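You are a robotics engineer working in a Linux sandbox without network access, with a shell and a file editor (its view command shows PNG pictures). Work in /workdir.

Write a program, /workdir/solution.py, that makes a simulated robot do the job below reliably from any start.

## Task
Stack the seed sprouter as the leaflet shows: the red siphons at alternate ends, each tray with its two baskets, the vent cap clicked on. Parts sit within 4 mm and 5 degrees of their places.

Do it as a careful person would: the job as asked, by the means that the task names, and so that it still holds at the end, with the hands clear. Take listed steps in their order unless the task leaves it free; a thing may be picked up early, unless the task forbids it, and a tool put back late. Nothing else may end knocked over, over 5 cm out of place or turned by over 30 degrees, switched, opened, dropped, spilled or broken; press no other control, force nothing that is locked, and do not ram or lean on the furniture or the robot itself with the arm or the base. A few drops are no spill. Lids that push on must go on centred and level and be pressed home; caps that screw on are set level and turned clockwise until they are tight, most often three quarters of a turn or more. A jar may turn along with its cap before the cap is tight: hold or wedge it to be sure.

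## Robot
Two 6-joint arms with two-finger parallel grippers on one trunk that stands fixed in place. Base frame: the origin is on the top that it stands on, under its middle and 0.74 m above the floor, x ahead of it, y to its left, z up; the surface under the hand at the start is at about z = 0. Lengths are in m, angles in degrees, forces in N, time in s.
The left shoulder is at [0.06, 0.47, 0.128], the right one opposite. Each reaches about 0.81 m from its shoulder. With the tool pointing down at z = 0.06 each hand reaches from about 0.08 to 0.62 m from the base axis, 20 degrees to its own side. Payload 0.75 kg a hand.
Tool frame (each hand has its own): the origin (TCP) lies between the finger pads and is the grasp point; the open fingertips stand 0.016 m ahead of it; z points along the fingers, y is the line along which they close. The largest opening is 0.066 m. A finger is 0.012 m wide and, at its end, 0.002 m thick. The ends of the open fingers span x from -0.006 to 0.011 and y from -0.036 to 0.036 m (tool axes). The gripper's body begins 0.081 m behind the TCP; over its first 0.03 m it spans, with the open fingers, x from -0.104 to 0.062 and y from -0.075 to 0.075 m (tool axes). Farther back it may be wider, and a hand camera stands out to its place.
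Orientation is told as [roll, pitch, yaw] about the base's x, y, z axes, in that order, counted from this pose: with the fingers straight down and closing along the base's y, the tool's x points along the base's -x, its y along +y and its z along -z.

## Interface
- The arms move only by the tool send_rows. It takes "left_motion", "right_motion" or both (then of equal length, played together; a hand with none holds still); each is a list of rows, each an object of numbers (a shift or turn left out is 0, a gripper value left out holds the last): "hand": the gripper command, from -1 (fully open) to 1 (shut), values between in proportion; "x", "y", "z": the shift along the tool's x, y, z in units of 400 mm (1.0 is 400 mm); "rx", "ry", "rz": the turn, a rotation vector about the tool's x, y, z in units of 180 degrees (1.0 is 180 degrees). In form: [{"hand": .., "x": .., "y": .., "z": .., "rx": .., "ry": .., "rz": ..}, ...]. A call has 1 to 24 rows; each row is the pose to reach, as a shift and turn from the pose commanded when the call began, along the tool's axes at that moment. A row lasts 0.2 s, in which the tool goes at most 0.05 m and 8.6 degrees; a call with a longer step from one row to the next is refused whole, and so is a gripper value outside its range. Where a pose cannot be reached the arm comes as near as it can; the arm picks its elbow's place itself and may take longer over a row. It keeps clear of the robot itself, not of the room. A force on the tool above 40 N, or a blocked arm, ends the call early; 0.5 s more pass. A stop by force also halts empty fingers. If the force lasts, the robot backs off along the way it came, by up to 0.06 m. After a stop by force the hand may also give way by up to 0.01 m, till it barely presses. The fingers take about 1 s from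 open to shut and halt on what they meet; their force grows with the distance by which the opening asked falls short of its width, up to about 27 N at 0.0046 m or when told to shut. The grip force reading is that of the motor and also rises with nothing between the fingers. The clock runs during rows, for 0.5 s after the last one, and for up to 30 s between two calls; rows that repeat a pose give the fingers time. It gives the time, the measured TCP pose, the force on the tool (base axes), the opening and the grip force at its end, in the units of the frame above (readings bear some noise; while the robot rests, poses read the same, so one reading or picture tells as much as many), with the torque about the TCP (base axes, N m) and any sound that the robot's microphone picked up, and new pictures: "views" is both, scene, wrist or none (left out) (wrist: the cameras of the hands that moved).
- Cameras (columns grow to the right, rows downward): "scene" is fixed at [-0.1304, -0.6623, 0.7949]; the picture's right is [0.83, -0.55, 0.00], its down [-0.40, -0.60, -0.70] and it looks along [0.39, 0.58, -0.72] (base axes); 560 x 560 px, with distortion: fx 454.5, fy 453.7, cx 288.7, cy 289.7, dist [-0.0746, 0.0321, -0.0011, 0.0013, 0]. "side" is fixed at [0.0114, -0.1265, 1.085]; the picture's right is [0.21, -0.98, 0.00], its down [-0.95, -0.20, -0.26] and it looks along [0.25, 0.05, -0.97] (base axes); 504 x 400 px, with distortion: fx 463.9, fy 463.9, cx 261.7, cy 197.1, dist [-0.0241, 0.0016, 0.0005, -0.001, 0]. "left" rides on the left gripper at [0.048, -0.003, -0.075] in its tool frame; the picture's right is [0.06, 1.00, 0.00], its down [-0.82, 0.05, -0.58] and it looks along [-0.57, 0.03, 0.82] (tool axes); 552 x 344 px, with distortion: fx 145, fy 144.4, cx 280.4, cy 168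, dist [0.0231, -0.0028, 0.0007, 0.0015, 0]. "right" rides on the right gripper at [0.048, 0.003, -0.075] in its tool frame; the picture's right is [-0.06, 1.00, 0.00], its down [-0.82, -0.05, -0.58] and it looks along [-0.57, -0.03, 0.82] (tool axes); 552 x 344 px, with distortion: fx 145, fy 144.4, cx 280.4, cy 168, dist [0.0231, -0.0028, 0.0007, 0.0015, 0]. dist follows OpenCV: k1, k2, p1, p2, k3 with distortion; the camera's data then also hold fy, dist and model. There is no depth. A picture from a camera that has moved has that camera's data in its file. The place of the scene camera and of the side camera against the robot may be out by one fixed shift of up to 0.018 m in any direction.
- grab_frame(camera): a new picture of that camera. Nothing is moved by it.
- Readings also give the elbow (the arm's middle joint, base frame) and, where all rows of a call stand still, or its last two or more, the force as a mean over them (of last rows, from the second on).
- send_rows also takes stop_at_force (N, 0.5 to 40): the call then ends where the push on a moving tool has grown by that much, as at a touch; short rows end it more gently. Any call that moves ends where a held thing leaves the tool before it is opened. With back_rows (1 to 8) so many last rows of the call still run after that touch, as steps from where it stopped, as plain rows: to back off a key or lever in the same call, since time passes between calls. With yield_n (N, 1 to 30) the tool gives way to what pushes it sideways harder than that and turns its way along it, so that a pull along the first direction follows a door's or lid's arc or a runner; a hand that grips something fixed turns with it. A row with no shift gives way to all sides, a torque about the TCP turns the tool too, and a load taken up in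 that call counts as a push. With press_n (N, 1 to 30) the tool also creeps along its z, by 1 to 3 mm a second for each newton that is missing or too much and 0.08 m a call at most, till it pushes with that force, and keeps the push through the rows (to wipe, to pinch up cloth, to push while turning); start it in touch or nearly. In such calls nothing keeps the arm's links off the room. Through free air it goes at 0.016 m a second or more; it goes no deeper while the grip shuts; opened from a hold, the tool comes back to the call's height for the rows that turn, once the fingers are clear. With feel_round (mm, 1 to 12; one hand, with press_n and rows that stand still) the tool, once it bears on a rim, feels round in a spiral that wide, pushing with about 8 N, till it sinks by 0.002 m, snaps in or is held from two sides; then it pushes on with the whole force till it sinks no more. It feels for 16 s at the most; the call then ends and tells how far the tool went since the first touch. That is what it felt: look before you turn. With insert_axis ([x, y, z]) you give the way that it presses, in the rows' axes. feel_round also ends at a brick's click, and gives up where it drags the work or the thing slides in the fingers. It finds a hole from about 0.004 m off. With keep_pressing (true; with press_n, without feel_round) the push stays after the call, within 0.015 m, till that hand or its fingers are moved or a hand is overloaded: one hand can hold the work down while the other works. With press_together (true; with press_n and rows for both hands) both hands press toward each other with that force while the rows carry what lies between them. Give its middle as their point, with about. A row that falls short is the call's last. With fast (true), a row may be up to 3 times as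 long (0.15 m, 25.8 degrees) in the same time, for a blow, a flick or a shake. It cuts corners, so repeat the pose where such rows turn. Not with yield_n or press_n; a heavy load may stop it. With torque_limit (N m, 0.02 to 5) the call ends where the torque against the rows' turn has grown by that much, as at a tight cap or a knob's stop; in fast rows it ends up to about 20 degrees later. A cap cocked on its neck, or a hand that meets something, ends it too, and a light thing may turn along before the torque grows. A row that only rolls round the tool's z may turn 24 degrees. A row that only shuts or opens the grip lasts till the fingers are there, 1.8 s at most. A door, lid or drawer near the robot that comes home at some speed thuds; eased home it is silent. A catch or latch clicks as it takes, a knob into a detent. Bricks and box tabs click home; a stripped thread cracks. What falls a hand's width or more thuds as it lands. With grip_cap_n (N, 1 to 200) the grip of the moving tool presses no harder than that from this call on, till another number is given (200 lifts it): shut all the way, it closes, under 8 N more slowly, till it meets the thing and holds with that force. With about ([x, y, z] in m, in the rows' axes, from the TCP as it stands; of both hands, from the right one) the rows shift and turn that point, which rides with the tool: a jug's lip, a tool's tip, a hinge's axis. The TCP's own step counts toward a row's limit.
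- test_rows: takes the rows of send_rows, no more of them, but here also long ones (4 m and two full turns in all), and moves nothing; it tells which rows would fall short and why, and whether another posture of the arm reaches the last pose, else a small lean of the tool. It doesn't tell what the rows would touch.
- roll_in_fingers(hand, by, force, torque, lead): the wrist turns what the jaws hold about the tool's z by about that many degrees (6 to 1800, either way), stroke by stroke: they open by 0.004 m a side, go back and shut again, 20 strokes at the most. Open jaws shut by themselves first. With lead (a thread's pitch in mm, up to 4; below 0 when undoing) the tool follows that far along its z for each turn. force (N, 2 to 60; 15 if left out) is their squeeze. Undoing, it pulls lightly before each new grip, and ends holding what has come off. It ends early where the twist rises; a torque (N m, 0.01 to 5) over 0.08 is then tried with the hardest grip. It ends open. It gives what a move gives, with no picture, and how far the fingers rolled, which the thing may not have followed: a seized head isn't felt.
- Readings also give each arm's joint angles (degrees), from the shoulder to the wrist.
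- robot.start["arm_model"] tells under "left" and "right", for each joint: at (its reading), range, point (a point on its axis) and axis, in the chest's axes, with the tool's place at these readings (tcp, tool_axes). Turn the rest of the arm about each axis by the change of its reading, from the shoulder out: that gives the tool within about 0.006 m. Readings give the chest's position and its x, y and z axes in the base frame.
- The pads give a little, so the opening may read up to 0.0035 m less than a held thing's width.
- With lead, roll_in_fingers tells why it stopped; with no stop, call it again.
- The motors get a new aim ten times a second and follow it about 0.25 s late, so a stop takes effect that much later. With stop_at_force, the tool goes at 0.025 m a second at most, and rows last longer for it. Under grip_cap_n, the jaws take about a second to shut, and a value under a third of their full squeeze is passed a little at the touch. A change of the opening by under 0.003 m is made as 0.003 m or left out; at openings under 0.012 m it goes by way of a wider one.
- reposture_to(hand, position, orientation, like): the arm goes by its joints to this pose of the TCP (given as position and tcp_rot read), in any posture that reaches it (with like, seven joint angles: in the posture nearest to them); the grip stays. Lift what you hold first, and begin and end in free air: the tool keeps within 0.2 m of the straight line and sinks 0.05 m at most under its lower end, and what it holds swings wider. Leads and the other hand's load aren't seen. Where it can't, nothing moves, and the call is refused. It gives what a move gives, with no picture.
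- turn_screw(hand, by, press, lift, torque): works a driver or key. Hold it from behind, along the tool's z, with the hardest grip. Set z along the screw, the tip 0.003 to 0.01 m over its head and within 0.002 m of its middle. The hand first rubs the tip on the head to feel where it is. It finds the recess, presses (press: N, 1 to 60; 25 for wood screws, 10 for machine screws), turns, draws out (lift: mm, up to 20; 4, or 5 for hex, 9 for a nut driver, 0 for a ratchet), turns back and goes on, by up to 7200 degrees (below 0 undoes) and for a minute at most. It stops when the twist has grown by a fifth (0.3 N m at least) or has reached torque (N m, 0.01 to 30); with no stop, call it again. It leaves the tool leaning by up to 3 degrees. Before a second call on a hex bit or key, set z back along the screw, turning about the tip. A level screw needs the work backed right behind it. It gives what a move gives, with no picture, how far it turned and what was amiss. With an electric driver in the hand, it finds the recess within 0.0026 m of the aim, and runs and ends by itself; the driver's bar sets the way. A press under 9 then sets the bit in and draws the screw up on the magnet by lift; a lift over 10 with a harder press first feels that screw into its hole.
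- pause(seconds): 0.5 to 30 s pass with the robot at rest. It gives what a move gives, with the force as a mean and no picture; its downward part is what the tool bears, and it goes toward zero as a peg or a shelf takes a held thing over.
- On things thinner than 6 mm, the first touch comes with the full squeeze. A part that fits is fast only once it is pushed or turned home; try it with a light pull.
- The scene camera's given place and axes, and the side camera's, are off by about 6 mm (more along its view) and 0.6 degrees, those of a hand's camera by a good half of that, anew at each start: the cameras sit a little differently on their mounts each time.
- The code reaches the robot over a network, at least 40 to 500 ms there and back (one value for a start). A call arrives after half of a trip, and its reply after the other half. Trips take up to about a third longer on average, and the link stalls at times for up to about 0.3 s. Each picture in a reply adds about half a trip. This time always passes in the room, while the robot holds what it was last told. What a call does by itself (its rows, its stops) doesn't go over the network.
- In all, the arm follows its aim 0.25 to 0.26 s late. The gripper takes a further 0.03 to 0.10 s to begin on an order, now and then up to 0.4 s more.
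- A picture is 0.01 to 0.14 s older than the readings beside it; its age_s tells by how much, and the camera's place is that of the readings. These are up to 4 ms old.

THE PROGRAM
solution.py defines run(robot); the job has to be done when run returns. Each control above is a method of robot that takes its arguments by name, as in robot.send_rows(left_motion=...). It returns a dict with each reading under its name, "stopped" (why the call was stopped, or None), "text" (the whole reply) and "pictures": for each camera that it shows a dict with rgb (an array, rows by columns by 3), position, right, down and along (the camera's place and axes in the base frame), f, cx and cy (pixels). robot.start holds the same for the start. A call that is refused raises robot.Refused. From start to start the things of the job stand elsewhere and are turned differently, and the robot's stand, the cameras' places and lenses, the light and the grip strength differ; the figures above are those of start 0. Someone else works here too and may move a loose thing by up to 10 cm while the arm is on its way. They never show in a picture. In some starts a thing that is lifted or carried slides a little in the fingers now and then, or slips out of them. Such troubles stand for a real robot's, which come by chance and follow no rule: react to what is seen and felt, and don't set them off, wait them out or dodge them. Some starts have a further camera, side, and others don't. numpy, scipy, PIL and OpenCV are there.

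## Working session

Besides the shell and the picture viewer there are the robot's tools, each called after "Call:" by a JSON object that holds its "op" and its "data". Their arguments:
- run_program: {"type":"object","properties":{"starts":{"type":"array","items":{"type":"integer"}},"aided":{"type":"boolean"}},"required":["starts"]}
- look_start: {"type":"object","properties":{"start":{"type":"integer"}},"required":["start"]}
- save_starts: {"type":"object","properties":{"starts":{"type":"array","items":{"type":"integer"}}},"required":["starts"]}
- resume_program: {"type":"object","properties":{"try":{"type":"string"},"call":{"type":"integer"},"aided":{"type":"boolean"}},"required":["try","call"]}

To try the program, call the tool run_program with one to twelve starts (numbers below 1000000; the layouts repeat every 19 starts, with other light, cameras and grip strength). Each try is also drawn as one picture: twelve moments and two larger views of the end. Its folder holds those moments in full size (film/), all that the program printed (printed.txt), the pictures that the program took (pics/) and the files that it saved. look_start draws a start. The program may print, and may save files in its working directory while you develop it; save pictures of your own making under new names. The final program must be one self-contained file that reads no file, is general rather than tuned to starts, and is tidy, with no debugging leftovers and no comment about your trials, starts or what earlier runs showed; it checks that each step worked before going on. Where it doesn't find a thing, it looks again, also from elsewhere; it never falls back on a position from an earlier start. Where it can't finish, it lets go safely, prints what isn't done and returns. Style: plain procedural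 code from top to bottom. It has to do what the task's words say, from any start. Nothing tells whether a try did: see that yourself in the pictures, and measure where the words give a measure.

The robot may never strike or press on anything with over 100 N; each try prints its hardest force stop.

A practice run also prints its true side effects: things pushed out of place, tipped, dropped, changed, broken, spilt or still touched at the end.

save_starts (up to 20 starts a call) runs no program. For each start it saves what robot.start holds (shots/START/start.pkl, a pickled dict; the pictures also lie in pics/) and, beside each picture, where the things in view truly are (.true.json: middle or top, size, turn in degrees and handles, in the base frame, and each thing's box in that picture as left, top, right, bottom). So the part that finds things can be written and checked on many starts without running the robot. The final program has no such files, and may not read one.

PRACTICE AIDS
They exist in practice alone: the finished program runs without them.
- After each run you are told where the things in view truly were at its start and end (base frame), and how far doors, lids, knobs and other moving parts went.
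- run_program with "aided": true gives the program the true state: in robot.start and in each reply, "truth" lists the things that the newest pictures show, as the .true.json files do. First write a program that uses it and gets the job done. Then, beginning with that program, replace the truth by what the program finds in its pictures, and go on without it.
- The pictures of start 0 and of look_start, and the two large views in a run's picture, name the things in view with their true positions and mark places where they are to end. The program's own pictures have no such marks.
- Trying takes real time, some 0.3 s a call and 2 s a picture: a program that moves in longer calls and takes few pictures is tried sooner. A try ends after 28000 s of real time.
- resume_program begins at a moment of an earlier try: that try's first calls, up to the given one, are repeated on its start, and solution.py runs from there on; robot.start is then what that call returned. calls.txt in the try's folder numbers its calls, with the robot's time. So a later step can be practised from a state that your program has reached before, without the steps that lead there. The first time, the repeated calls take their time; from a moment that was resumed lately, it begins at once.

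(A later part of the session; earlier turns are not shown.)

```bash
cd /workdir && cat src/p4_find.py; cat devlib.py; cat ex6.py; cat devq.py; cat t6.py
```

```text
# ---------------------------------------------------------------- finding things

def new_thing(kind, T, sort=None, channel="pale"):
    body = BODIES[kind]
    return dict(kind=kind, sort=sort, channel=channel, T=T, hand=None, shape=SHAPES.get(kind),
                body=body, radius=norm(body["corners"] - body["middle"], axis=1).max(),
                seen=0, missed=0, stub_votes=0.0, placed=False)


def forget(thing):
    THINGS[:] = [other for other in THINGS if other is not thing]


def on_plane(view, image, xs, ys, z):
    """The image as it lies on a level plane, and where it is in free view."""
    grid = np.stack(np.meshgrid(xs, ys, [z], indexing="ij"), -1)[:, :, 0]
    points = apply(inv(camera_frames(view)[-1]), grid)
    uv = pixels(view, points)
    free = (sample(view["free"], uv, cv2.BORDER_CONSTANT) > 0.99) & (points[..., 2] > 0.02)
    return sample(image, uv), free


def edge_maps(view, channel, xs, ys, z, slack):
    """For 24 directions, how well an edge that faces that way shows near each cell of a plane."""
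    image, free = on_plane(view, view["channels"][channel], xs, ys, z)
    gx, gy = cv2.Sobel(image, -1, 0, 1, scale=1 / 8), cv2.Sobel(image, -1, 1, 0, scale=1 / 8)
    size = np.sqrt(gx * gx + gy * gy + 3.0 ** 2)
    maps = []
    for a in np.arange(24) * np.pi / 12:
        facing = np.maximum(-(gx * np.float32(np.cos(a)) + gy * np.float32(np.sin(a))) / size, 0)
        near = cv2.dilate(facing * facing * facing * free, np.ones((slack, slack)))
        maps.append(np.where(free, near, np.float32(np.nan)))
    return np.array(maps)


def candidates(view, sort, level=0.0):
    """The most likely poses of a sort of part that stands on a level plane."""
    kind, _, channel, _ = SORTS[sort]
    length, width, far, near = OUTLINES[kind]
    if width is None:
        facing = np.arange(12) * np.pi / 6
        points, yaws = length / 2 * np.c_[np.cos(facing), np.sin(facing)], [0.0]
    else:
        facing, along = np.repeat(np.arange(4) * np.pi / 2, 6), np.tile(np.linspace(-0.75, 0.75, 6), 4)
        points = np.c_[np.cos(facing) - along * np.sin(facing), np.sin(facing) + along * np.cos(facing)]
        points, yaws = points * (length / 2, width / 2), np.arange(0, 180, 6) * DEG
    cell, cells, border = 2.5 * MM, 160, 40
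    eye = camera_frames(view)[-1][:3, 3]
    xs, ys = (eye[k] + np.arange(-cells, cells + 1) * cell for k in (0, 1))
    maps = np.array([edge_maps(view, channel, xs, ys, level + z * MM, 5 if length > 100 else 3)
                     for z in (far, near)])
    inside, free = on_plane(view, view["channels"][channel], xs, ys, level + far * MM / 2)
    likely = cv2.dilate(inside * free, np.ones((7, 7))) > (100 if channel == "pale" else 10)
    stride = 2 if width else 1
    i, j = np.array(np.nonzero(likely[border:-border:stride, border:-border:stride])) * stride + border
    found = []
    for yaw in yaws:
        turn = upright(0, 0, 0, yaw)[:2, :2]
        di, dj = np.round(turn @ points.T * MM / cell).astype(int)
        I, J, angle = i[:, None] + di, j[:, None] + dj, facing + yaw
        is_near = (cells - I) * np.cos(angle) + (cells - J) * np.sin(angle) > 0
        edge = maps[is_near.astype(int), np.round(angle * 12 / np.pi).astype(int) % 24, I, J]
        score = np.nan_to_num(edge, nan=0.25).mean(1) * (np.isnan(edge).mean(1) < 0.45)
        found += [(score[k], xs[i[k]], ys[j[k]], yaw) for k in np.nonzero(score > 0.4)[0]]
    best = []
    for _, x, y, yaw in sorted(found, reverse=True):
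        if len(best) < 6 and all(np.hypot(x - T[0, 3], y - T[1, 3]) > 15 * MM for T in best):
            best.append(upright(x, y, level, yaw))
    return best


def tint(view, T, points):
    uv = pixels(view, apply(T, points))
    colours = sample(view["rgb"], uv[sample(view["free"], uv, cv2.BORDER_CONSTANT) > 0.99])
    if len(colours) < 6:
        return np.full(2, np.nan)
    r, g, b = np.median(colours, axis=0)
    return np.array([r - g, (r + g) / 2 - b]) * 3 / (r + g + b + 1)


def looks_right(view, thing, T):
    """Whether the colours in and around the outline at T are those of the part on the mat."""
    points, _, normal = outline(thing["shape"], inv(T)[:3, 3], thing["radius"] / 8)
    middle = thing["shape"]["middle"]
    within = tint(view, T, middle + (points - middle) * (0.92 if thing["kind"] == "basket" else 0.6))
    own = SORTS[thing["sort"]][3]
    rival = SORTS[{"dish": "tray", "tray": "dish"}.get(thing["sort"], thing["sort"])][3]
    return (norm(within - own) < 0.15 + 0.5 * norm(own) and norm(within - own) <= norm(within - rival)
            and norm(tint(view, T, points + normal * 8 * MM)) < 0.3)


def overlap(a, b):
    """Whether the middle of one thing stands within the other."""
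    for outer, inner in ((a, b), (b, a)):
        point = apply(inv(world_pose(outer)) @ world_pose(inner), inner["body"]["middle"])
        if distance(outer["body"], point) < 4 * MM:
            return True
    return False


def discover(view, sort, level=0.0, inside=None):
    """Gives the parts of a sort that the view shows and that are not yet known."""
    kind, _, channel, _ = SORTS[sort]
    found = []
    for T in candidates(view, sort, level):
        thing = new_thing(kind, T, sort, channel)
        thing.update(doubt=spread(3, 0.05, 0.02, 3), inside=inside)
        if any(overlap(thing, other) for other in THINGS if other is not inside):
            continue
        for fit in fit_outlines(view, [thing])[0]:
            relative = fit["T"] @ pose(fit["shift"][:3], fit["shift"][3:6])
            if fit["support"] > 0.68 and fit["share"] > 0.55 and looks_right(view, thing, relative):
                add_node(thing, T, thing["doubt"] * 4)
                THINGS.append(thing)
                found.append(thing)
    return found


def vote_on_stub(view, tray):
    """Turns a tray about if the black hole of its stub shows at the other end."""
    T = predict(view, tray)[0]
    holes = np.mgrid[-3:3.1, -3:3.1, 0:1].reshape(3, -1).T * MM
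    for end in (1, -1):
        centres = holes + STUB * (end, 1, 1)
        uv = pixels(view, apply(T, centres[:, None] + np.vstack([0 * X, disc(9, 0)])))
        if sample(view["free"], uv, cv2.BORDER_CONSTANT).min() > 0.99:
            pale = sample(view["channels"]["pale"], uv)
            dark = (1 - pale[:, 0] / np.percentile(pale[:, 1:], 30, axis=1)).max()
            tray["stub_votes"] += end * (min(dark, 0.3) - 0.08)
    if tray["stub_votes"] < 0:
        half_turn = upright(0, 0, 0, np.pi)
        tray["T"], tray["stub_votes"] = tray["T"] @ half_turn, -tray["stub_votes"]
        FILTER["cov"][tray["at"]] = adjoint(half_turn) @ FILTER["cov"][tray["at"]]
        FILTER["cov"][:, tray["at"]] = FILTER["cov"][:, tray["at"]] @ adjoint(half_turn).T


def track(view):
    """Refines everything that is near, and counts what was and what was not seen."""
    near = [thing for thing in THINGS if thing["shape"] and thing["hand"] in (None, view["arm"])
            and norm(predict(view, thing)[0][:3, 3]) < 0.45]
    for thing in THINGS:
        thing["fit"] = None
    for fit in observe(view, near):
        thing = fit["thing"]
        thing["fit"] = fit
        if fit["support"] > SEEN:
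            thing["seen"] += 1
            if thing["kind"] == "tray" and thing["hand"] is None and not thing["placed"]:
                vote_on_stub(view, thing)
        elif fit["support"] < 0.35 and fit["share"] > 0.5:
            thing["missed"] += 1


def of_sort(sort):
    return [thing for thing in THINGS if thing["sort"] == sort]


def study(view):
    """Looks for the parts that are not yet well known, and refines all that are."""
    track(view)
    found = False
    for sort, (_, count, _, _) in SORTS.items():
        if sum(thing["seen"] > 2 + thing["missed"] for thing in of_sort(sort)) < count:
            found |= bool(discover(view, sort))
    if found:
        track(view)


def find_leaflet(views):
    """The leaflet's foot is a straight edge with the mat in front of it, and it has two ends."""
    cell = 5 * MM
    xs, ys = np.arange(0.3, 0.75, cell), np.arange(-0.7, 0.7, cell)
    total, weight = np.zeros((2, len(xs), len(ys)), np.float32)
    for view in views:
        pale, free = on_plane(view, view["channels"]["pale"], xs, ys, 0.0)
        behind, before = np.roll(pale, -1, 0), np.roll(pale, 1, 0)
        free &= np.roll(free, -1, 0) & np.roll(free, 1, 0)
        total += free * np.clip(np.log((behind + 1) / (before + 1)) / 0.4, 0, 1)
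        weight += free
    edge = total / (weight + 0.5)
    best = (0, 0, 0, 0)
    for slant in np.arange(-20, 21) * DEG:
        kernel = np.zeros((41, 121), np.float32)
        for s in range(-56, 57):
            kernel[20 - round(s * np.sin(slant)), 60 + round(s * np.cos(slant))] += 1 if abs(s) <= 42 else -1
        score = cv2.filter2D(edge, -1, kernel / 85, borderType=cv2.BORDER_CONSTANT)
        i, j = np.unravel_index(score.argmax(), score.shape)
        best = max(best, (score[i, j], xs[i], ys[j], slant))
    score, x, y, slant = best
    if score > 0.3:
        THINGS.append(new_thing("leaflet", upright(x, y, 0, slant - np.pi / 2) @ pose(Y * 96.5 * MM)))
    return score




# ======== development only ========
import builtins, pickle, time
LOG = []
def dprint(*a):
    with open('dbg.txt', 'a') as f: builtins.print(*a, file=f)
np.set_printoptions(precision=2, suppress=True, linewidth=220)
class Rec:
    def __init__(s, robot):
        s._r = robot; s.start = robot.start; s.Refused = robot.Refused; s.n = 0; s.t = 0; s.truth = {}; s.last = robot.start
        LOG.append(('start', {}, robot.start))
    def __getattr__(s, name):
        def call(**kw):
            r = getattr(s._r, name)(**kw); s.n += 1; s.t = r.get('t', s.t); s.last = r
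            LOG.append((name, kw, r))
            if r.get('stopped') or 'out of reach' in r['text']: dprint('   !! call', s.n, name, r['text'][:500])
            return r
        return call
def save_log():
    pickle.dump(LOG, open('log.pkl', 'wb'))
def hand_at(x, y, z, yaw, pitch):
    T = pose((x, y, z), Z * yaw * DEG) @ pose(turn=-Y * pitch * DEG)
    T[:3, :3] = T[:3, :3] @ DOWN
    return T
SURVEY = [(0.34, 0.10, 0.20, 0, -5), (0.30, 0.12, 0.17, -40, 5), (0.27, 0.16, 0.17, -90, 5), (0.14, 0.17, 0.19, -130, 0), (0.17, 0.2, 0.20, -60, -10), (0.15, 0.2, 0.20, 0, 0),
          (0.26, 0.2, 0.17, 70, 0), (0.33, 0.10, 0.21, 15, 25), (0.33, 0.30, 0.21, 0, 25)]
def run(robot):
    robot = Rec(robot)
    for name in ('left', 'right'): ARMS[name] = make_arm(robot.start, name)
    for arm in ARMS.values():
        arm['park'] = joints_for(arm, hand_at(0.22, arm['side'] * 0.43, 0.22, 0, 0))
        reposture(robot, arm, arm['park'])
    for arm in ARMS.values():
        s = arm['side']
        for x, y, z, yaw, pitch in SURVEY:
            q = joints_for(arm, hand_at(x, s * y, z, s * yaw, pitch))
            if q is None: dprint('unreachable', x, y, z, yaw, pitch); continue
            follow(robot, arm, [q]); dprint(arm['name'], robot.t, (arm['q'] - q) / DEG, arm['trim'].ravel() / DEG)
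            robot.grab_frame(camera=arm['name'])
        follow(robot, arm, [arm['park']])
    save_log()
import pickle, cv2, numpy as np, importlib, sys
def load_src(*extra):
    import glob
    src=''.join(open(f).read() for f in sorted(glob.glob('/workdir/src/p*.py')))
    g={}; exec(compile(src,'/workdir/tmp/all.py','exec'),g); open('/workdir/tmp/all.py','w').write(src); return g
def tile(ims,cols,out='tmp/a.png'):
    H=max(i.shape[0] for i in ims);W=max(i.shape[1] for i in ims)
    ims=[cv2.copyMakeBorder(i,0,H-i.shape[0],0,W-i.shape[1],0) for i in ims]
    while len(ims)%cols: ims.append(ims[0]*0)
    cv2.imwrite(out,np.vstack([np.hstack(ims[i:i+cols]) for i in range(0,len(ims),cols)]))
np.set_printoptions(precision=2,suppress=True,linewidth=220)
import lib0
NAMES={'sprouter dish':'dish','sprouter tray':'tray','sprouter lid':'lid','green seed basket':'green basket','orange seed basket':'orange basket','purple seed basket':'purple basket','siphon cap':'siphon','vent cap':'vent cap','sprouter leaflet':'leaflet'}
def truth_of(s):
    out={}
    for k in (s%19,s%19+19):
        for t in lib0.truth(k): out[(t['name'],tuple(t['centre']))]=t
    return [(NAMES[t['name']],t['centre'][0],t['centre'][1],np.radians(t['yaw'])) for t in out.values()]
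def overlay(g,view,things=None,sc=2,crop=(0,0,552,260),labels=None):
    im=cv2.resize(view['lens']['rgb'][...,::-1],None,fx=sc,fy=sc,interpolation=cv2.INTER_CUBIC)
    cs,_=cv2.findContours((view['free']>0.5).astype(np.uint8),cv2.RETR_LIST,cv2.CHAIN_APPROX_NONE)
    cv2.drawContours(im,[c*sc for c in cs],-1,(255,120,0),1)
    for i,t in enumerate(things if things is not None else g['THINGS']):
        T=g['predict'](view,t)[0]
        uv=g['visible_outline'](view,t,T,g['neighbours'](view,t))[0] if T[2,3]>0.02 else []
        for u in uv:
            x,y=np.round((u+0.5)*sc-0.5).astype(int); im[y,x]=(0,255,255) if t['channel']!='pale' else (0,0,255)
        if labels and len(uv) and labels.get(id(t)): cv2.putText(im,labels[id(t)],tuple((uv.mean(0)*sc).astype(int).tolist()),0,0.4,(255,0,255))
    return im[crop[1]*sc:crop[3]*sc,crop[0]*sc:crop[2]*sc]
from devq import *
import time,os
DEG=np.pi/180
run=os.environ.get('R','009')
for s in map(int,sys.argv[1:]):
    g=load_src(); exec(os.environ.get('X',''),g); L=pickle.load(open(f'runs/{run}_start{s}/log.pkl','rb')); t0=time.time()
    for n in ('left','right'): g['ARMS'][n]=g['make_arm'](L[0][2],n)
    TR=truth_of(s); views=[]; ims=[]
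    for n,k,r in L:
        if n!='grab_frame': continue
        v=g['make_view'](g['ARMS'][k['camera']],r['pictures'][k['camera']]); views.append(v); g['study'](v)
        if s==int(sys.argv[-1]): ims.append(overlay(g,v,[t for t in g['THINGS'] if t['shape']],labels={id(t):'%.2f'%t['fit']['support'] for t in g['THINGS'] if t.get('fit')},sc=2,crop=(0,0,552,220)))
    sc=g['find_leaflet'](views); out=[]; used=set()
    for t in g['THINGS']:
        c=[(np.hypot(x-t['T'][0,3],y-t['T'][1,3]),i) for i,(n,x,y,yaw) in enumerate(TR) if n==(t['sort'] or 'leaflet')]
        d,i=min(c) if c else (9,0); e=g['wrap'](g['yaw_of'](t['T'])-TR[i][3])/DEG
        if t['kind'] in ('siphon','cap'): e=0
        elif t['kind']!='tray': e=(e+90)%180-90
        if d>0.02 or abs(e)>3: out.append(f"\n   FALSE {t['sort']} {t['T'][:2,3]} d={d:.3f} yaw {e:.1f} seen {t['seen']} missed {t['missed']} votes {t['stub_votes']:.2f}")
        else: used.add(i); out.append(f"{(t['sort'] or 'LEAF')[:3]}:{d*1e3:.0f}mm {t['seen']}/{t['missed']}"+(' v%.1f'%t['stub_votes'] if t['kind']=='tray' else ''))
    print(s,'t %.1f'%(time.time()-t0),'leaf %.2f'%sc,' '.join(sorted(out,key=lambda o:o[0]=='\n')),'MISSING' if len(used)<len(TR) else '',[TR[i][:3] for i in range(len(TR)) if i not in used])
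tile(ims[:6],2); tile(ims[9:15],2,'tmp/b.png')
```

View /workdir/start0/pics/000_scene.png

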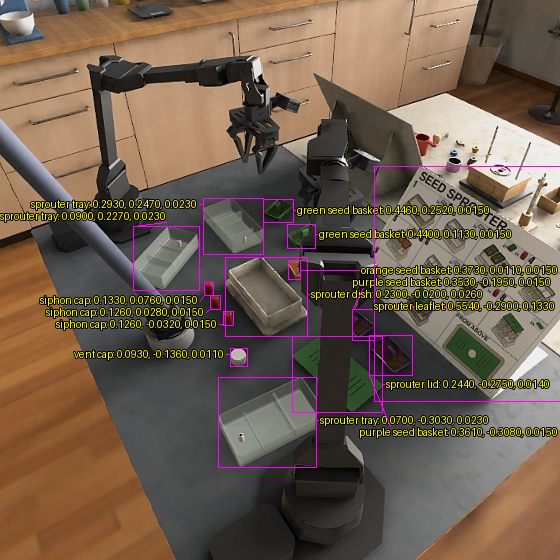

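View /workdir/tmp/a.png

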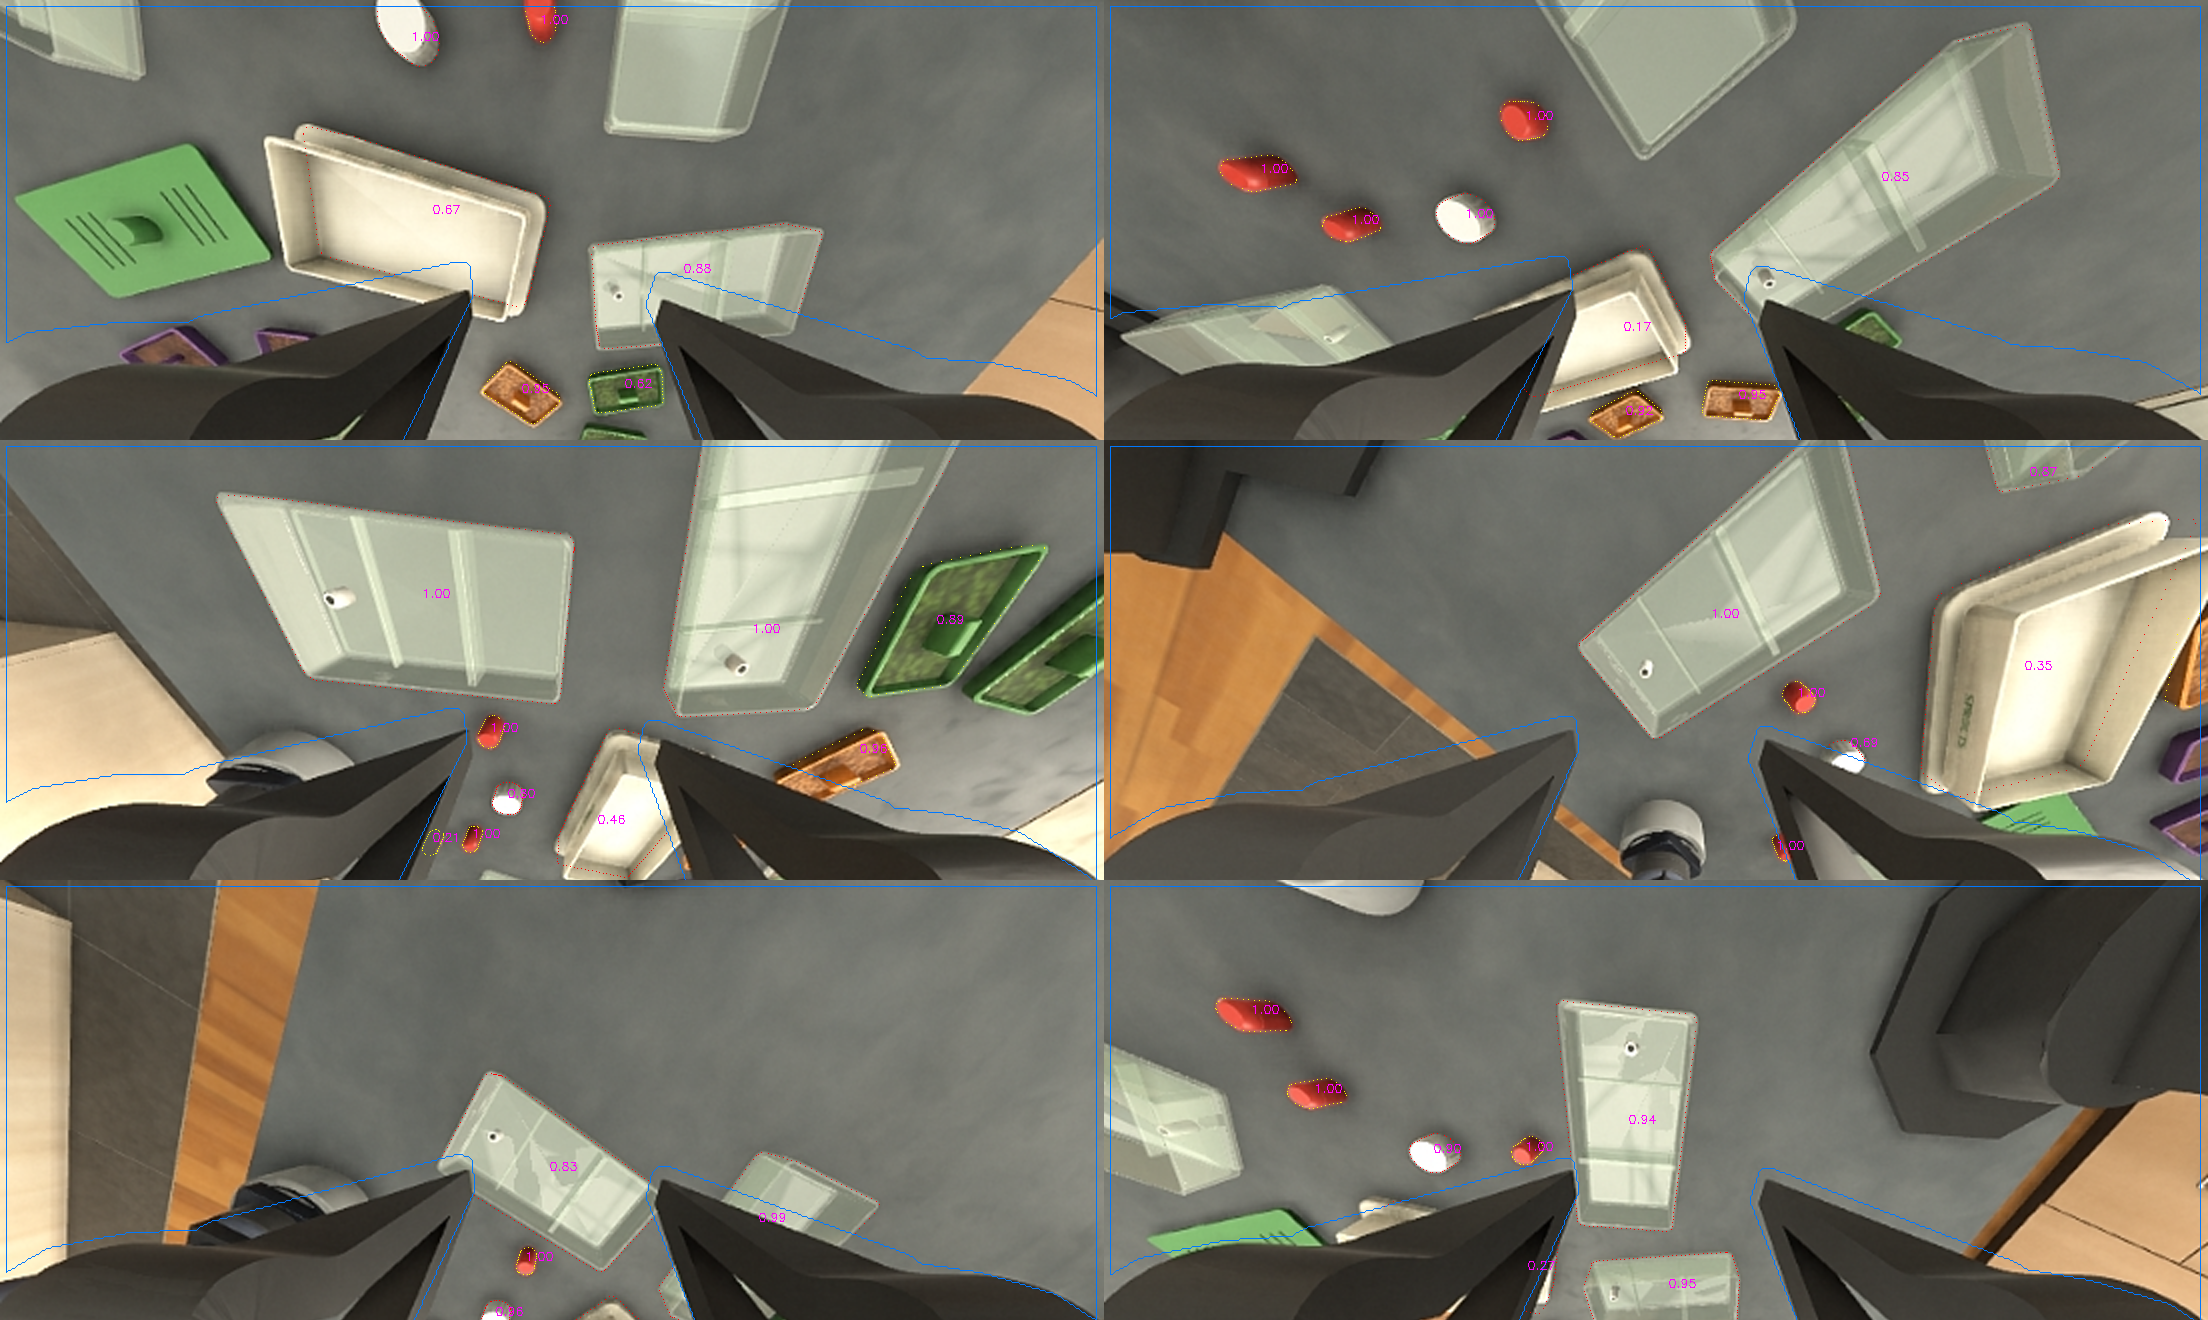

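```bash
cd /workdir && cat lib0.py | head -60; ls runs; ls runs/009_start0; cat shots/0/pics/000_scene.true.json | head -c 2500; cat plot0.py; cat mont.py
```

```text
import numpy as np, cv2, pickle, json
def load(i):
    return pickle.load(open(f'shots/{i}/start.pkl','rb'))
def truth(i):
    out={}
    for c in ['side','scene','left','right']:
        try: t=json.load(open(f'shots/{i}/pics/000_{c}.true.json'))['things']
        except FileNotFoundError: continue
        for x in t: out.setdefault((x['name'],tuple(x['centre'])),x)
    return list(out.values())
def proj(cam,P):
    P=np.asarray(P,float); d=P-np.array(cam['position'])
    z=d@np.array(cam['along']); x=d@np.array(cam['right'])/z; y=d@np.array(cam['down'])/z
    k1,k2,p1,p2,k3=cam['dist']; r2=x*x+y*y; g=1+k1*r2+k2*r2*r2+k3*r2**3
    xd=x*g+2*p1*x*y+p2*(r2+2*x*x); yd=y*g+p1*(r2+2*y*y)+2*p2*x*y
    return np.stack([cam['f']*xd+cam['cx'],cam['fy']*yd+cam['cy']],-1)
002_start9
004_start0
005_start0
005_start1
006_start0
007_start0
007_start10
008_start8
009_start0
009_start1
009_start10
009_start11
009_start2
009_start3
009_start4
009_start5
009_start6
009_start7
009_start8
009_start9
calls.txt
dbg.txt
film
film.png
log.pkl
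pics
printed.txt
solution.py
{"time_s": 0.0, "things": [{"name": "sprouter dish", "centre": [0.23, -0.02, 0.026], "size": [0.2, 0.116, 0.052], "yaw": -90.0, "tilt": 0, "foot_top_z": [0.0, 0.052], "box": [225, 257, 307, 336]}, {"name": "sprouter tray", "centre": [0.09, 0.227, 0.023], "size": [0.176, 0.092, 0.046], "yaw": 34.0, "tilt": 0, "foot_top_z": [0.0, 0.046], "box": [133, 226, 199, 290]}, {"name": "siphon cap", "centre": [0.133, 0.076, 0.015], "size": [0.019, 0.019, 0.029], "yaw": -96.0, "tilt": 0, "foot_top_z": [0.0, 0.029], "box": [204, 282, 213, 295]}, {"name": "green seed basket", "centre": [0.446, 0.252, 0.015], "size": [0.055, 0.083, 0.03], "yaw": 113.0, "tilt": 0, "foot_top_z": [0.0, 0.03], "box": [263, 199, 293, 222]}, {"name": "green seed basket", "centre": [0.44, 0.113, 0.015], "size": [0.055, 0.083, 0.03], "yaw": -90.0, "tilt": 0, "foot_top_z": [0.0, 0.03], "box": [287, 224, 315, 248]}, {"name": "sprouter tray", "centre": [0.07, -0.303, 0.023], "size": [0.176, 0.092, 0.046], "yaw": 175.0, "tilt": 0, "foot_top_z": [0.0, 0.046], "box": [218, 377, 316, 467]}, {"name": "siphon cap", "centre": [0.126, 0.028, 0.015], "size": [0.019, 0.019, 0.029], "yaw": 156.0, "tilt": 0, "foot_top_z": [0.0, 0.029], "box": [210, 295, 220, 309]}, {"name": "orange seed basket", "centre": [0.373, 0.011, 0.015], "size": [0.055, 0.083, 0.03], "yaw": -99.0, "tilt": 0, "foot_top_z": [0.0, 0.03], "box": [288, 260, 300, 279]}, {"name": "orange seed basket", "centre": [0.393, -0.085, 0.015], "size": [0.055, 0.083, 0.03], "yaw": -122.0, "tilt": 0, "foot_top_z": [0.0, 0.03]}, {"name": "sprouter tray", "centre": [0.293, 0.247, 0.023], "size": [0.176, 0.092, 0.046], "yaw": -90.0, "tilt": 0, "foot_top_z": [0.0, 0.046], "box": [203, 198, 263, 254]}, {"name": "siphon cap", "centre": [0.126, -0.032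, 0.015], "size": [0.019, 0.019, 0.029], "yaw": 75.0, "tilt": 0, "foot_top_z": [0.0, 0.029], "box": [223, 311, 233, 325]}, {"name": "purple seed basket", "centre": [0.353, -0.195, 0.015], "size": [0.055, 0.083, 0.03], "yaw": 6.0, "tilt": 0, "foot_top_z": [0.0, 0.03], "box": [352, 309, 374, 340]}, {"name": "purple seed basket", "centre": [0.361, -0.308, 0.015], "size": [0.055, 0.083, 0.03], "yaw": -1.0, "tilt": 0, "foot_top_z": [0.0, 0.03], "box": [369, 335, 412, 375]}, {"name": "sprouter lid", "centre": [0.244, -0.275, 0.014], "size": [0.176, 0.092, 0.027], "yaw": -83.0, "tilt": 0, "foot_top_z": [0.0, 0.027], "box": [292, 336, 382, 412]}, {"name": "vent cap", "centre": [0.093, -0.136, 0.011], "size": [0.032, 0.032, import numpy as np, cv2
def panel(series,w=420,h=300,title='',line=True):
    im=np.full((h,w,3),255,np.uint8)
    X=np.concatenate([np.asarray(s[0],float) for s in series]); Y=np.concatenate([np.asarray(s[1],float) for s in series])
    x0,x1,y0,y1=X.min(),X.max()+1e-9,Y.min(),Y.max()+1e-9
    f=lambda x,y:(int(40+(x-x0)/(x1-x0)*(w-50)),int(h-20-(y-y0)/(y1-y0)*(h-45)))
    cols=[(200,0,0),(0,0,220),(0,150,0),(0,140,220),(160,0,160),(90,90,90)]
    if y0<0<y1: cv2.line(im,f(x0,0),f(x1,0),(200,200,200))
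    if x0<0<x1: cv2.line(im,f(0,y0),f(0,y1),(200,200,200))
    for k,(x,y) in enumerate(series):
        P=[f(a,b) for a,b in zip(x,y)]
        for i,p in enumerate(P):
            cv2.circle(im,p,2,cols[k%6],-1)
            if line and i: cv2.line(im,P[i-1],p,cols[k%6])
    for t,p in ((title,(40,14)),(f'{y1:.2f}',(0,30)),(f'{y0:.2f}',(0,h-20)),(f'{x0:.2f}',(40,h-4)),(f'{x1:.2f}',(w-50,h-4))): cv2.putText(im,t,p,0,0.42,(0,0,0))
    return im
def grid(ims,c,out='tmp/a.png'):
    ims=list(ims)
    while len(ims)%c: ims.append(ims[0]*0+255)
    cv2.imwrite(out,np.vstack([np.hstack(ims[i:i+c]) for i in range(0,len(ims),c)]))
import sys, cv2, numpy as np
# mont.py out cols scale crop(x0,y0,x1,y1 or -) files...
out,cols,sc,crop=sys.argv[1],int(sys.argv[2]),float(sys.argv[3]),sys.argv[4]
ims=[]
for f in sys.argv[5:]:
    im=cv2.imread(f)
    if crop!='-':
        x0,y0,x1,y1=map(int,crop.split(',')); im=im[y0:y1,x0:x1]
    ims.append(cv2.resize(im,None,fx=sc,fy=sc,interpolation=cv2.INTER_CUBIC if sc>=1 else cv2.INTER_AREA))
H=max(i.shape[0] for i in ims); W=max(i.shape[1] for i in ims)
ims=[cv2.copyMakeBorder(i,0,H-i.shape[0],0,W-i.shape[1],cv2.BORDER_CONSTANT) for i in ims]
while len(ims)%cols: ims.append(ims[0]*0)
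cv2.imwrite(out,np.vstack([np.hstack(ims[i:i+cols]) for i in range(0,len(ims),cols)]))
```

```bash
cd /workdir && cat t1.py; echo ------; cat t2.py; echo -----; cat t3.py; ls runs/004_start0/pics | head -50
```

```text
from devq import *
import time,os
DEG=np.pi/180
stats={}; AE=[]; RES={}
for s in map(int,sys.argv[1:]):
    g=load_src(); exec(os.environ.get('X',''),g); L=pickle.load(open(f'runs/009_start{s}/log.pkl','rb')); t0=time.time()
    for n in ('left','right'): g['ARMS'][n]=g['make_arm'](L[0][2],n)
    TR=truth_of(s)
    for sort,x,y,yaw in TR:
        t=g['new_thing'](sort,g['upright'](x,y,0,yaw)); g['add_node'](t,t['T'],g['spread'](1,0.05,0.02,0.7)); g['THINGS'].append(t)
    views=[]; ims=[]; okc=[]
    for n,k,r in L:
        if n=='grab_frame': views.append(g['make_view'](g['ARMS'][k['camera']],r['pictures'][k['camera']]))
        else: continue
        v=views[-1]; lab={}
        F=g['observe'](v,[t for t in g['THINGS'] if np.linalg.norm(g['predict'](v,t)[0][:3,3])<0.45 and t['sort']!='leaflet'])
        okc.append('%d/%d'%(sum(b['support']>0.6 for b in F),len(F)))
        for b in F:
            t=b['thing']; f=b['support']>0.6
            lab[id(t)]='%s%.2f'%('' if f else 'X',b['support'])
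            if len(b['goal'])<12: continue
            stats.setdefault(t['sort'],[]).append((b['support'],b['share'],np.median(b['strength']),b['shift'][6],np.median(abs(b['motion']@b['shift']-b['goal'])),f))
        if s==int(sys.argv[-1]): ims.append(overlay(g,v,labels=lab,sc=2,crop=(0,0,552,220)))
    P=np.array([t['T'][:2,3] for t in g['THINGS'] if t['sort']!='leaflet']); Q=np.array([(x,y) for n,x,y,_ in TR if n!='leaflet'])
    A=np.array([[[1,0,-q[1]],[0,1,q[0]]] for q in Q]).reshape(-1,3); e=(P-Q).ravel(); e=(e-A@np.linalg.lstsq(A,e,rcond=None)[0]).reshape(-1,2)*1e3; AE.append(e)
    if not os.environ.get('Q'): print(s,'t %.1f'%(time.time()-t0),'err sd',e.std(0),'max',abs(e).max(0),' '.join(okc))
tile(ims[:6],2); tile(ims[9:15],2,'tmp/b.png'); print('all',np.vstack(AE).std(0))
for k,v in stats.items():
    v=np.array(v); print(k,len(v),'ok',v[:,5].mean().round(2),'support',np.percentile(v[:,0],[5,25,50]),'strength',np.percentile(v[:,2],[5,50]),'bias',np.percentile(v[:,3],[5,50,95]),'res',np.percentile(v[:,4],[50,95]))
------
from devq import *
import time,os
DEG=np.pi/180
DATA=[]
for s in range(12):
    g=load_src(); L=pickle.load(open(f'runs/009_start{s}/log.pkl','rb'))
    for n in ('left','right'): g['ARMS'][n]=g['make_arm'](L[0][2],n)
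    for sort,x,y,yaw in truth_of(s):
        t=g['new_thing'](sort,g['upright'](x,y,0,yaw)); g['add_node'](t,t['T'],g['spread'](0.4,0.05,0.02,0.4)); g['THINGS'].append(t)
    cov0=g['FILTER']['cov'].copy(); views=[]
    near=lambda v:[t for t in g['THINGS'] if np.linalg.norm(g['predict'](v,t)[0][:3,3])<0.45 and t['kind'] not in ('leaflet','basket')]
    for n,k,r in L:
        if n=='grab_frame': views.append(g['make_view'](g['ARMS'][k['camera']],r['pictures'][k['camera']])); g['observe'](views[-1],near(views[-1]))
    for v in views:
        g['open_view'](v); g['observe'](v,near(v))
        C=g['camera_frames'](v)[-1]
        DATA.append(dict(s=s,C=C,free=v['free'],lens=v['lens'],rgb=v['rgb'],mat=v['mat'],channels=v['channels']))
pickle.dump(DATA,open('tmp/views.pkl','wb'))
-----
from devq import *
g=load_src(); globals().update(g)
D=pickle.load(open('tmp/views.pkl','rb'))
SH={'basket':(lambda d:[ring(d[0],d[1],d[2],d[3]),ring(d[4],d[5],d[2],d[6])],[55,83,6,14.5,54,82,0],[1,1,3,3,3,3,.01]),
'tray':(lambda d:[ring(d[0],d[1],d[2],d[3]),ring(d[0],d[1],d[2],d[4]),ring(d[5],d[6],3,0)],[176,92,6,45.6,5,168,84.5],[1,1,3,1,2,3,3]),
'dish':(lambda d:[ring(d[0],d[1],d[2],d[3]),ring(d[0],d[1],d[2],d[3]-.5)],[176,92,5.5,52],[1,1,3,1]),
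'lid':(lambda d:[ring(d[0],d[1],d[2],d[3]),ring(d[0],d[1],d[2],d[4]),ring(168,84,3,0)],[176,92,6.5,7,5],[1,1,3,3,1]),
'siphon':(lambda d:[disc(d[0],0),disc(d[1],d[2]),disc(d[3],d[4])],[19,19,24.5,13.5,29],[1,2,3,3,1]),
'cap':(lambda d:[disc(d[0],0),disc(d[1],d[2])],[32,31,21],[1,2,1])}
def outl(S,eye,step):
    front=S['planes'][:,:3]@eye+S['planes'][:,3]>0; E=S['edges'][front[S['edges'][:,2]]!=front[S['edges'][:,3]]]
    A=S['corners'][E[:,0]]; Dd=S['corners'][E[:,1]]-A; L=norm(Dd,axis=1); end=np.cumsum(L); s=np.arange(step/2,L.sum(),step); k=np.searchsorted(end,s)
    return E[k,0],E[k,1],((L[k]-end[k]+s)/L[k])[:,None]
for sort in sys.argv[1:]:
    kind,ch,_=SORTS[sort]; f,d0,sd=SH[kind]; d=np.array(d0,float); nd=len(d); bias=0
    TR={s:truth_of(s) for s in range(12)}
    for it,reach in enumerate((2.5,2,1.5,1,1,1)):
        S=solid(*f(d)); Vd=[np.vstack(f(d+0.01*e))-S['corners'] for e in np.eye(nd)]; JJ=[];RR=[];ZZ=[]
        for v in D:
            for n,x,y,yaw in TR[v['s']]:
                if n!=sort: continue
                T=inv(v['C'])@upright(x,y,0,yaw)
                if norm(T[:3,3])>0.42: continue
                eye=inv(T)[:3,3]; P,Dn,N=outline(S,eye,0.003); a,b,w=outl(S,eye,0.003); uv=pixels(v,apply(T,P))
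                keep=(sample(v['free'],uv,cv2.BORDER_CONSTANT)>0.99)&(apply(T,P)[:,2]>0.02)
                for n2,x2,y2,yaw2 in TR[v['s']]:
                    if (x2,y2)!=(x,y) and np.hypot(x-x2,y-y2)<0.25:
                        U=inv(v['C'])@upright(x2,y2,0,yaw2); keep&=np.isinf(entry(BODIES[SORTS[n2][0]],inv(U)[:3,3],apply(inv(U)@T,P+N*0.003)))
                if keep.sum()<12: continue
                P,Dn,N,uv,a,b,w=[q[keep] for q in (P,Dn,N,uv,a,b,w)]
                M=np.stack([pixels(v,apply(T,P+e*MM))-pixels(v,apply(T,P-e*MM)) for e in (X,Y,Z)],-1)/(2*MM); al=np.einsum('nij,nj->ni',M,Dn); ac=np.c_[al[:,1],-al[:,0]]/norm(al,axis=1)[:,None]; ac*=np.sign(np.einsum('ni,nij,nj->n',ac,M,N))[:,None]
                push=np.einsum('ni,nij->nj',ac,M); off,st=nearest_edges(v,ch,uv,ac,np.full(len(uv),reach*1.)); ok=st>2
                JJ.append(np.c_[np.array([((V[a]*(1-w)+V[b]*w)*push).sum(1)/0.01 for V in Vd]).T,np.ones(len(uv))][ok]); RR.append(off[ok]); ZZ.append(P[ok,2])
        J=np.vstack(JJ); r=np.concatenate(RR); z=np.concatenate(ZZ); x=np.zeros(nd+1); W0=1/np.r_[sd,0.3]**2
        for k in range(6):
            w=1/(1+((J@x-r)/0.5)**2)/10; x=np.linalg.solve((J.T*w)@J+np.diag(W0),(J.T*w)@r+W0*np.r_[d0-d,0])
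        d+=x[:nd]
    e=J@x-r; lo=z<0.003
    print(sort,d,'bias %.2f'%x[-1],len(r),'res top',np.percentile(e[~lo],[10,25,50,75,90]),'foot',np.percentile(e[lo],[10,25,50,75,90]) if lo.any() else '')
000_left.json
000_left.png
000_right.json
000_right.png
000_scene.json
000_scene.png
000_side.json
000_side.png
002_left.json
002_left.png
003_left.json
003_left.png
005_left.json
005_left.png
006_left.json
006_left.png
008_left.json
008_left.png
009_left.json
009_left.png
010_left.json
010_left.png
013_left.json
013_left.png
016_left.json
016_left.png
020_right.json
020_right.png
023_right.json
023_right.png
024_right.json
024_right.png
024_scene.json
024_scene.png
```

```bash
cd /workdir && python mont.py tmp/a.png 3 1.3 - runs/004_start0/pics/0{02,03,05,06,08,09,10,13,16}_left.png
```

```text
(no output)
```

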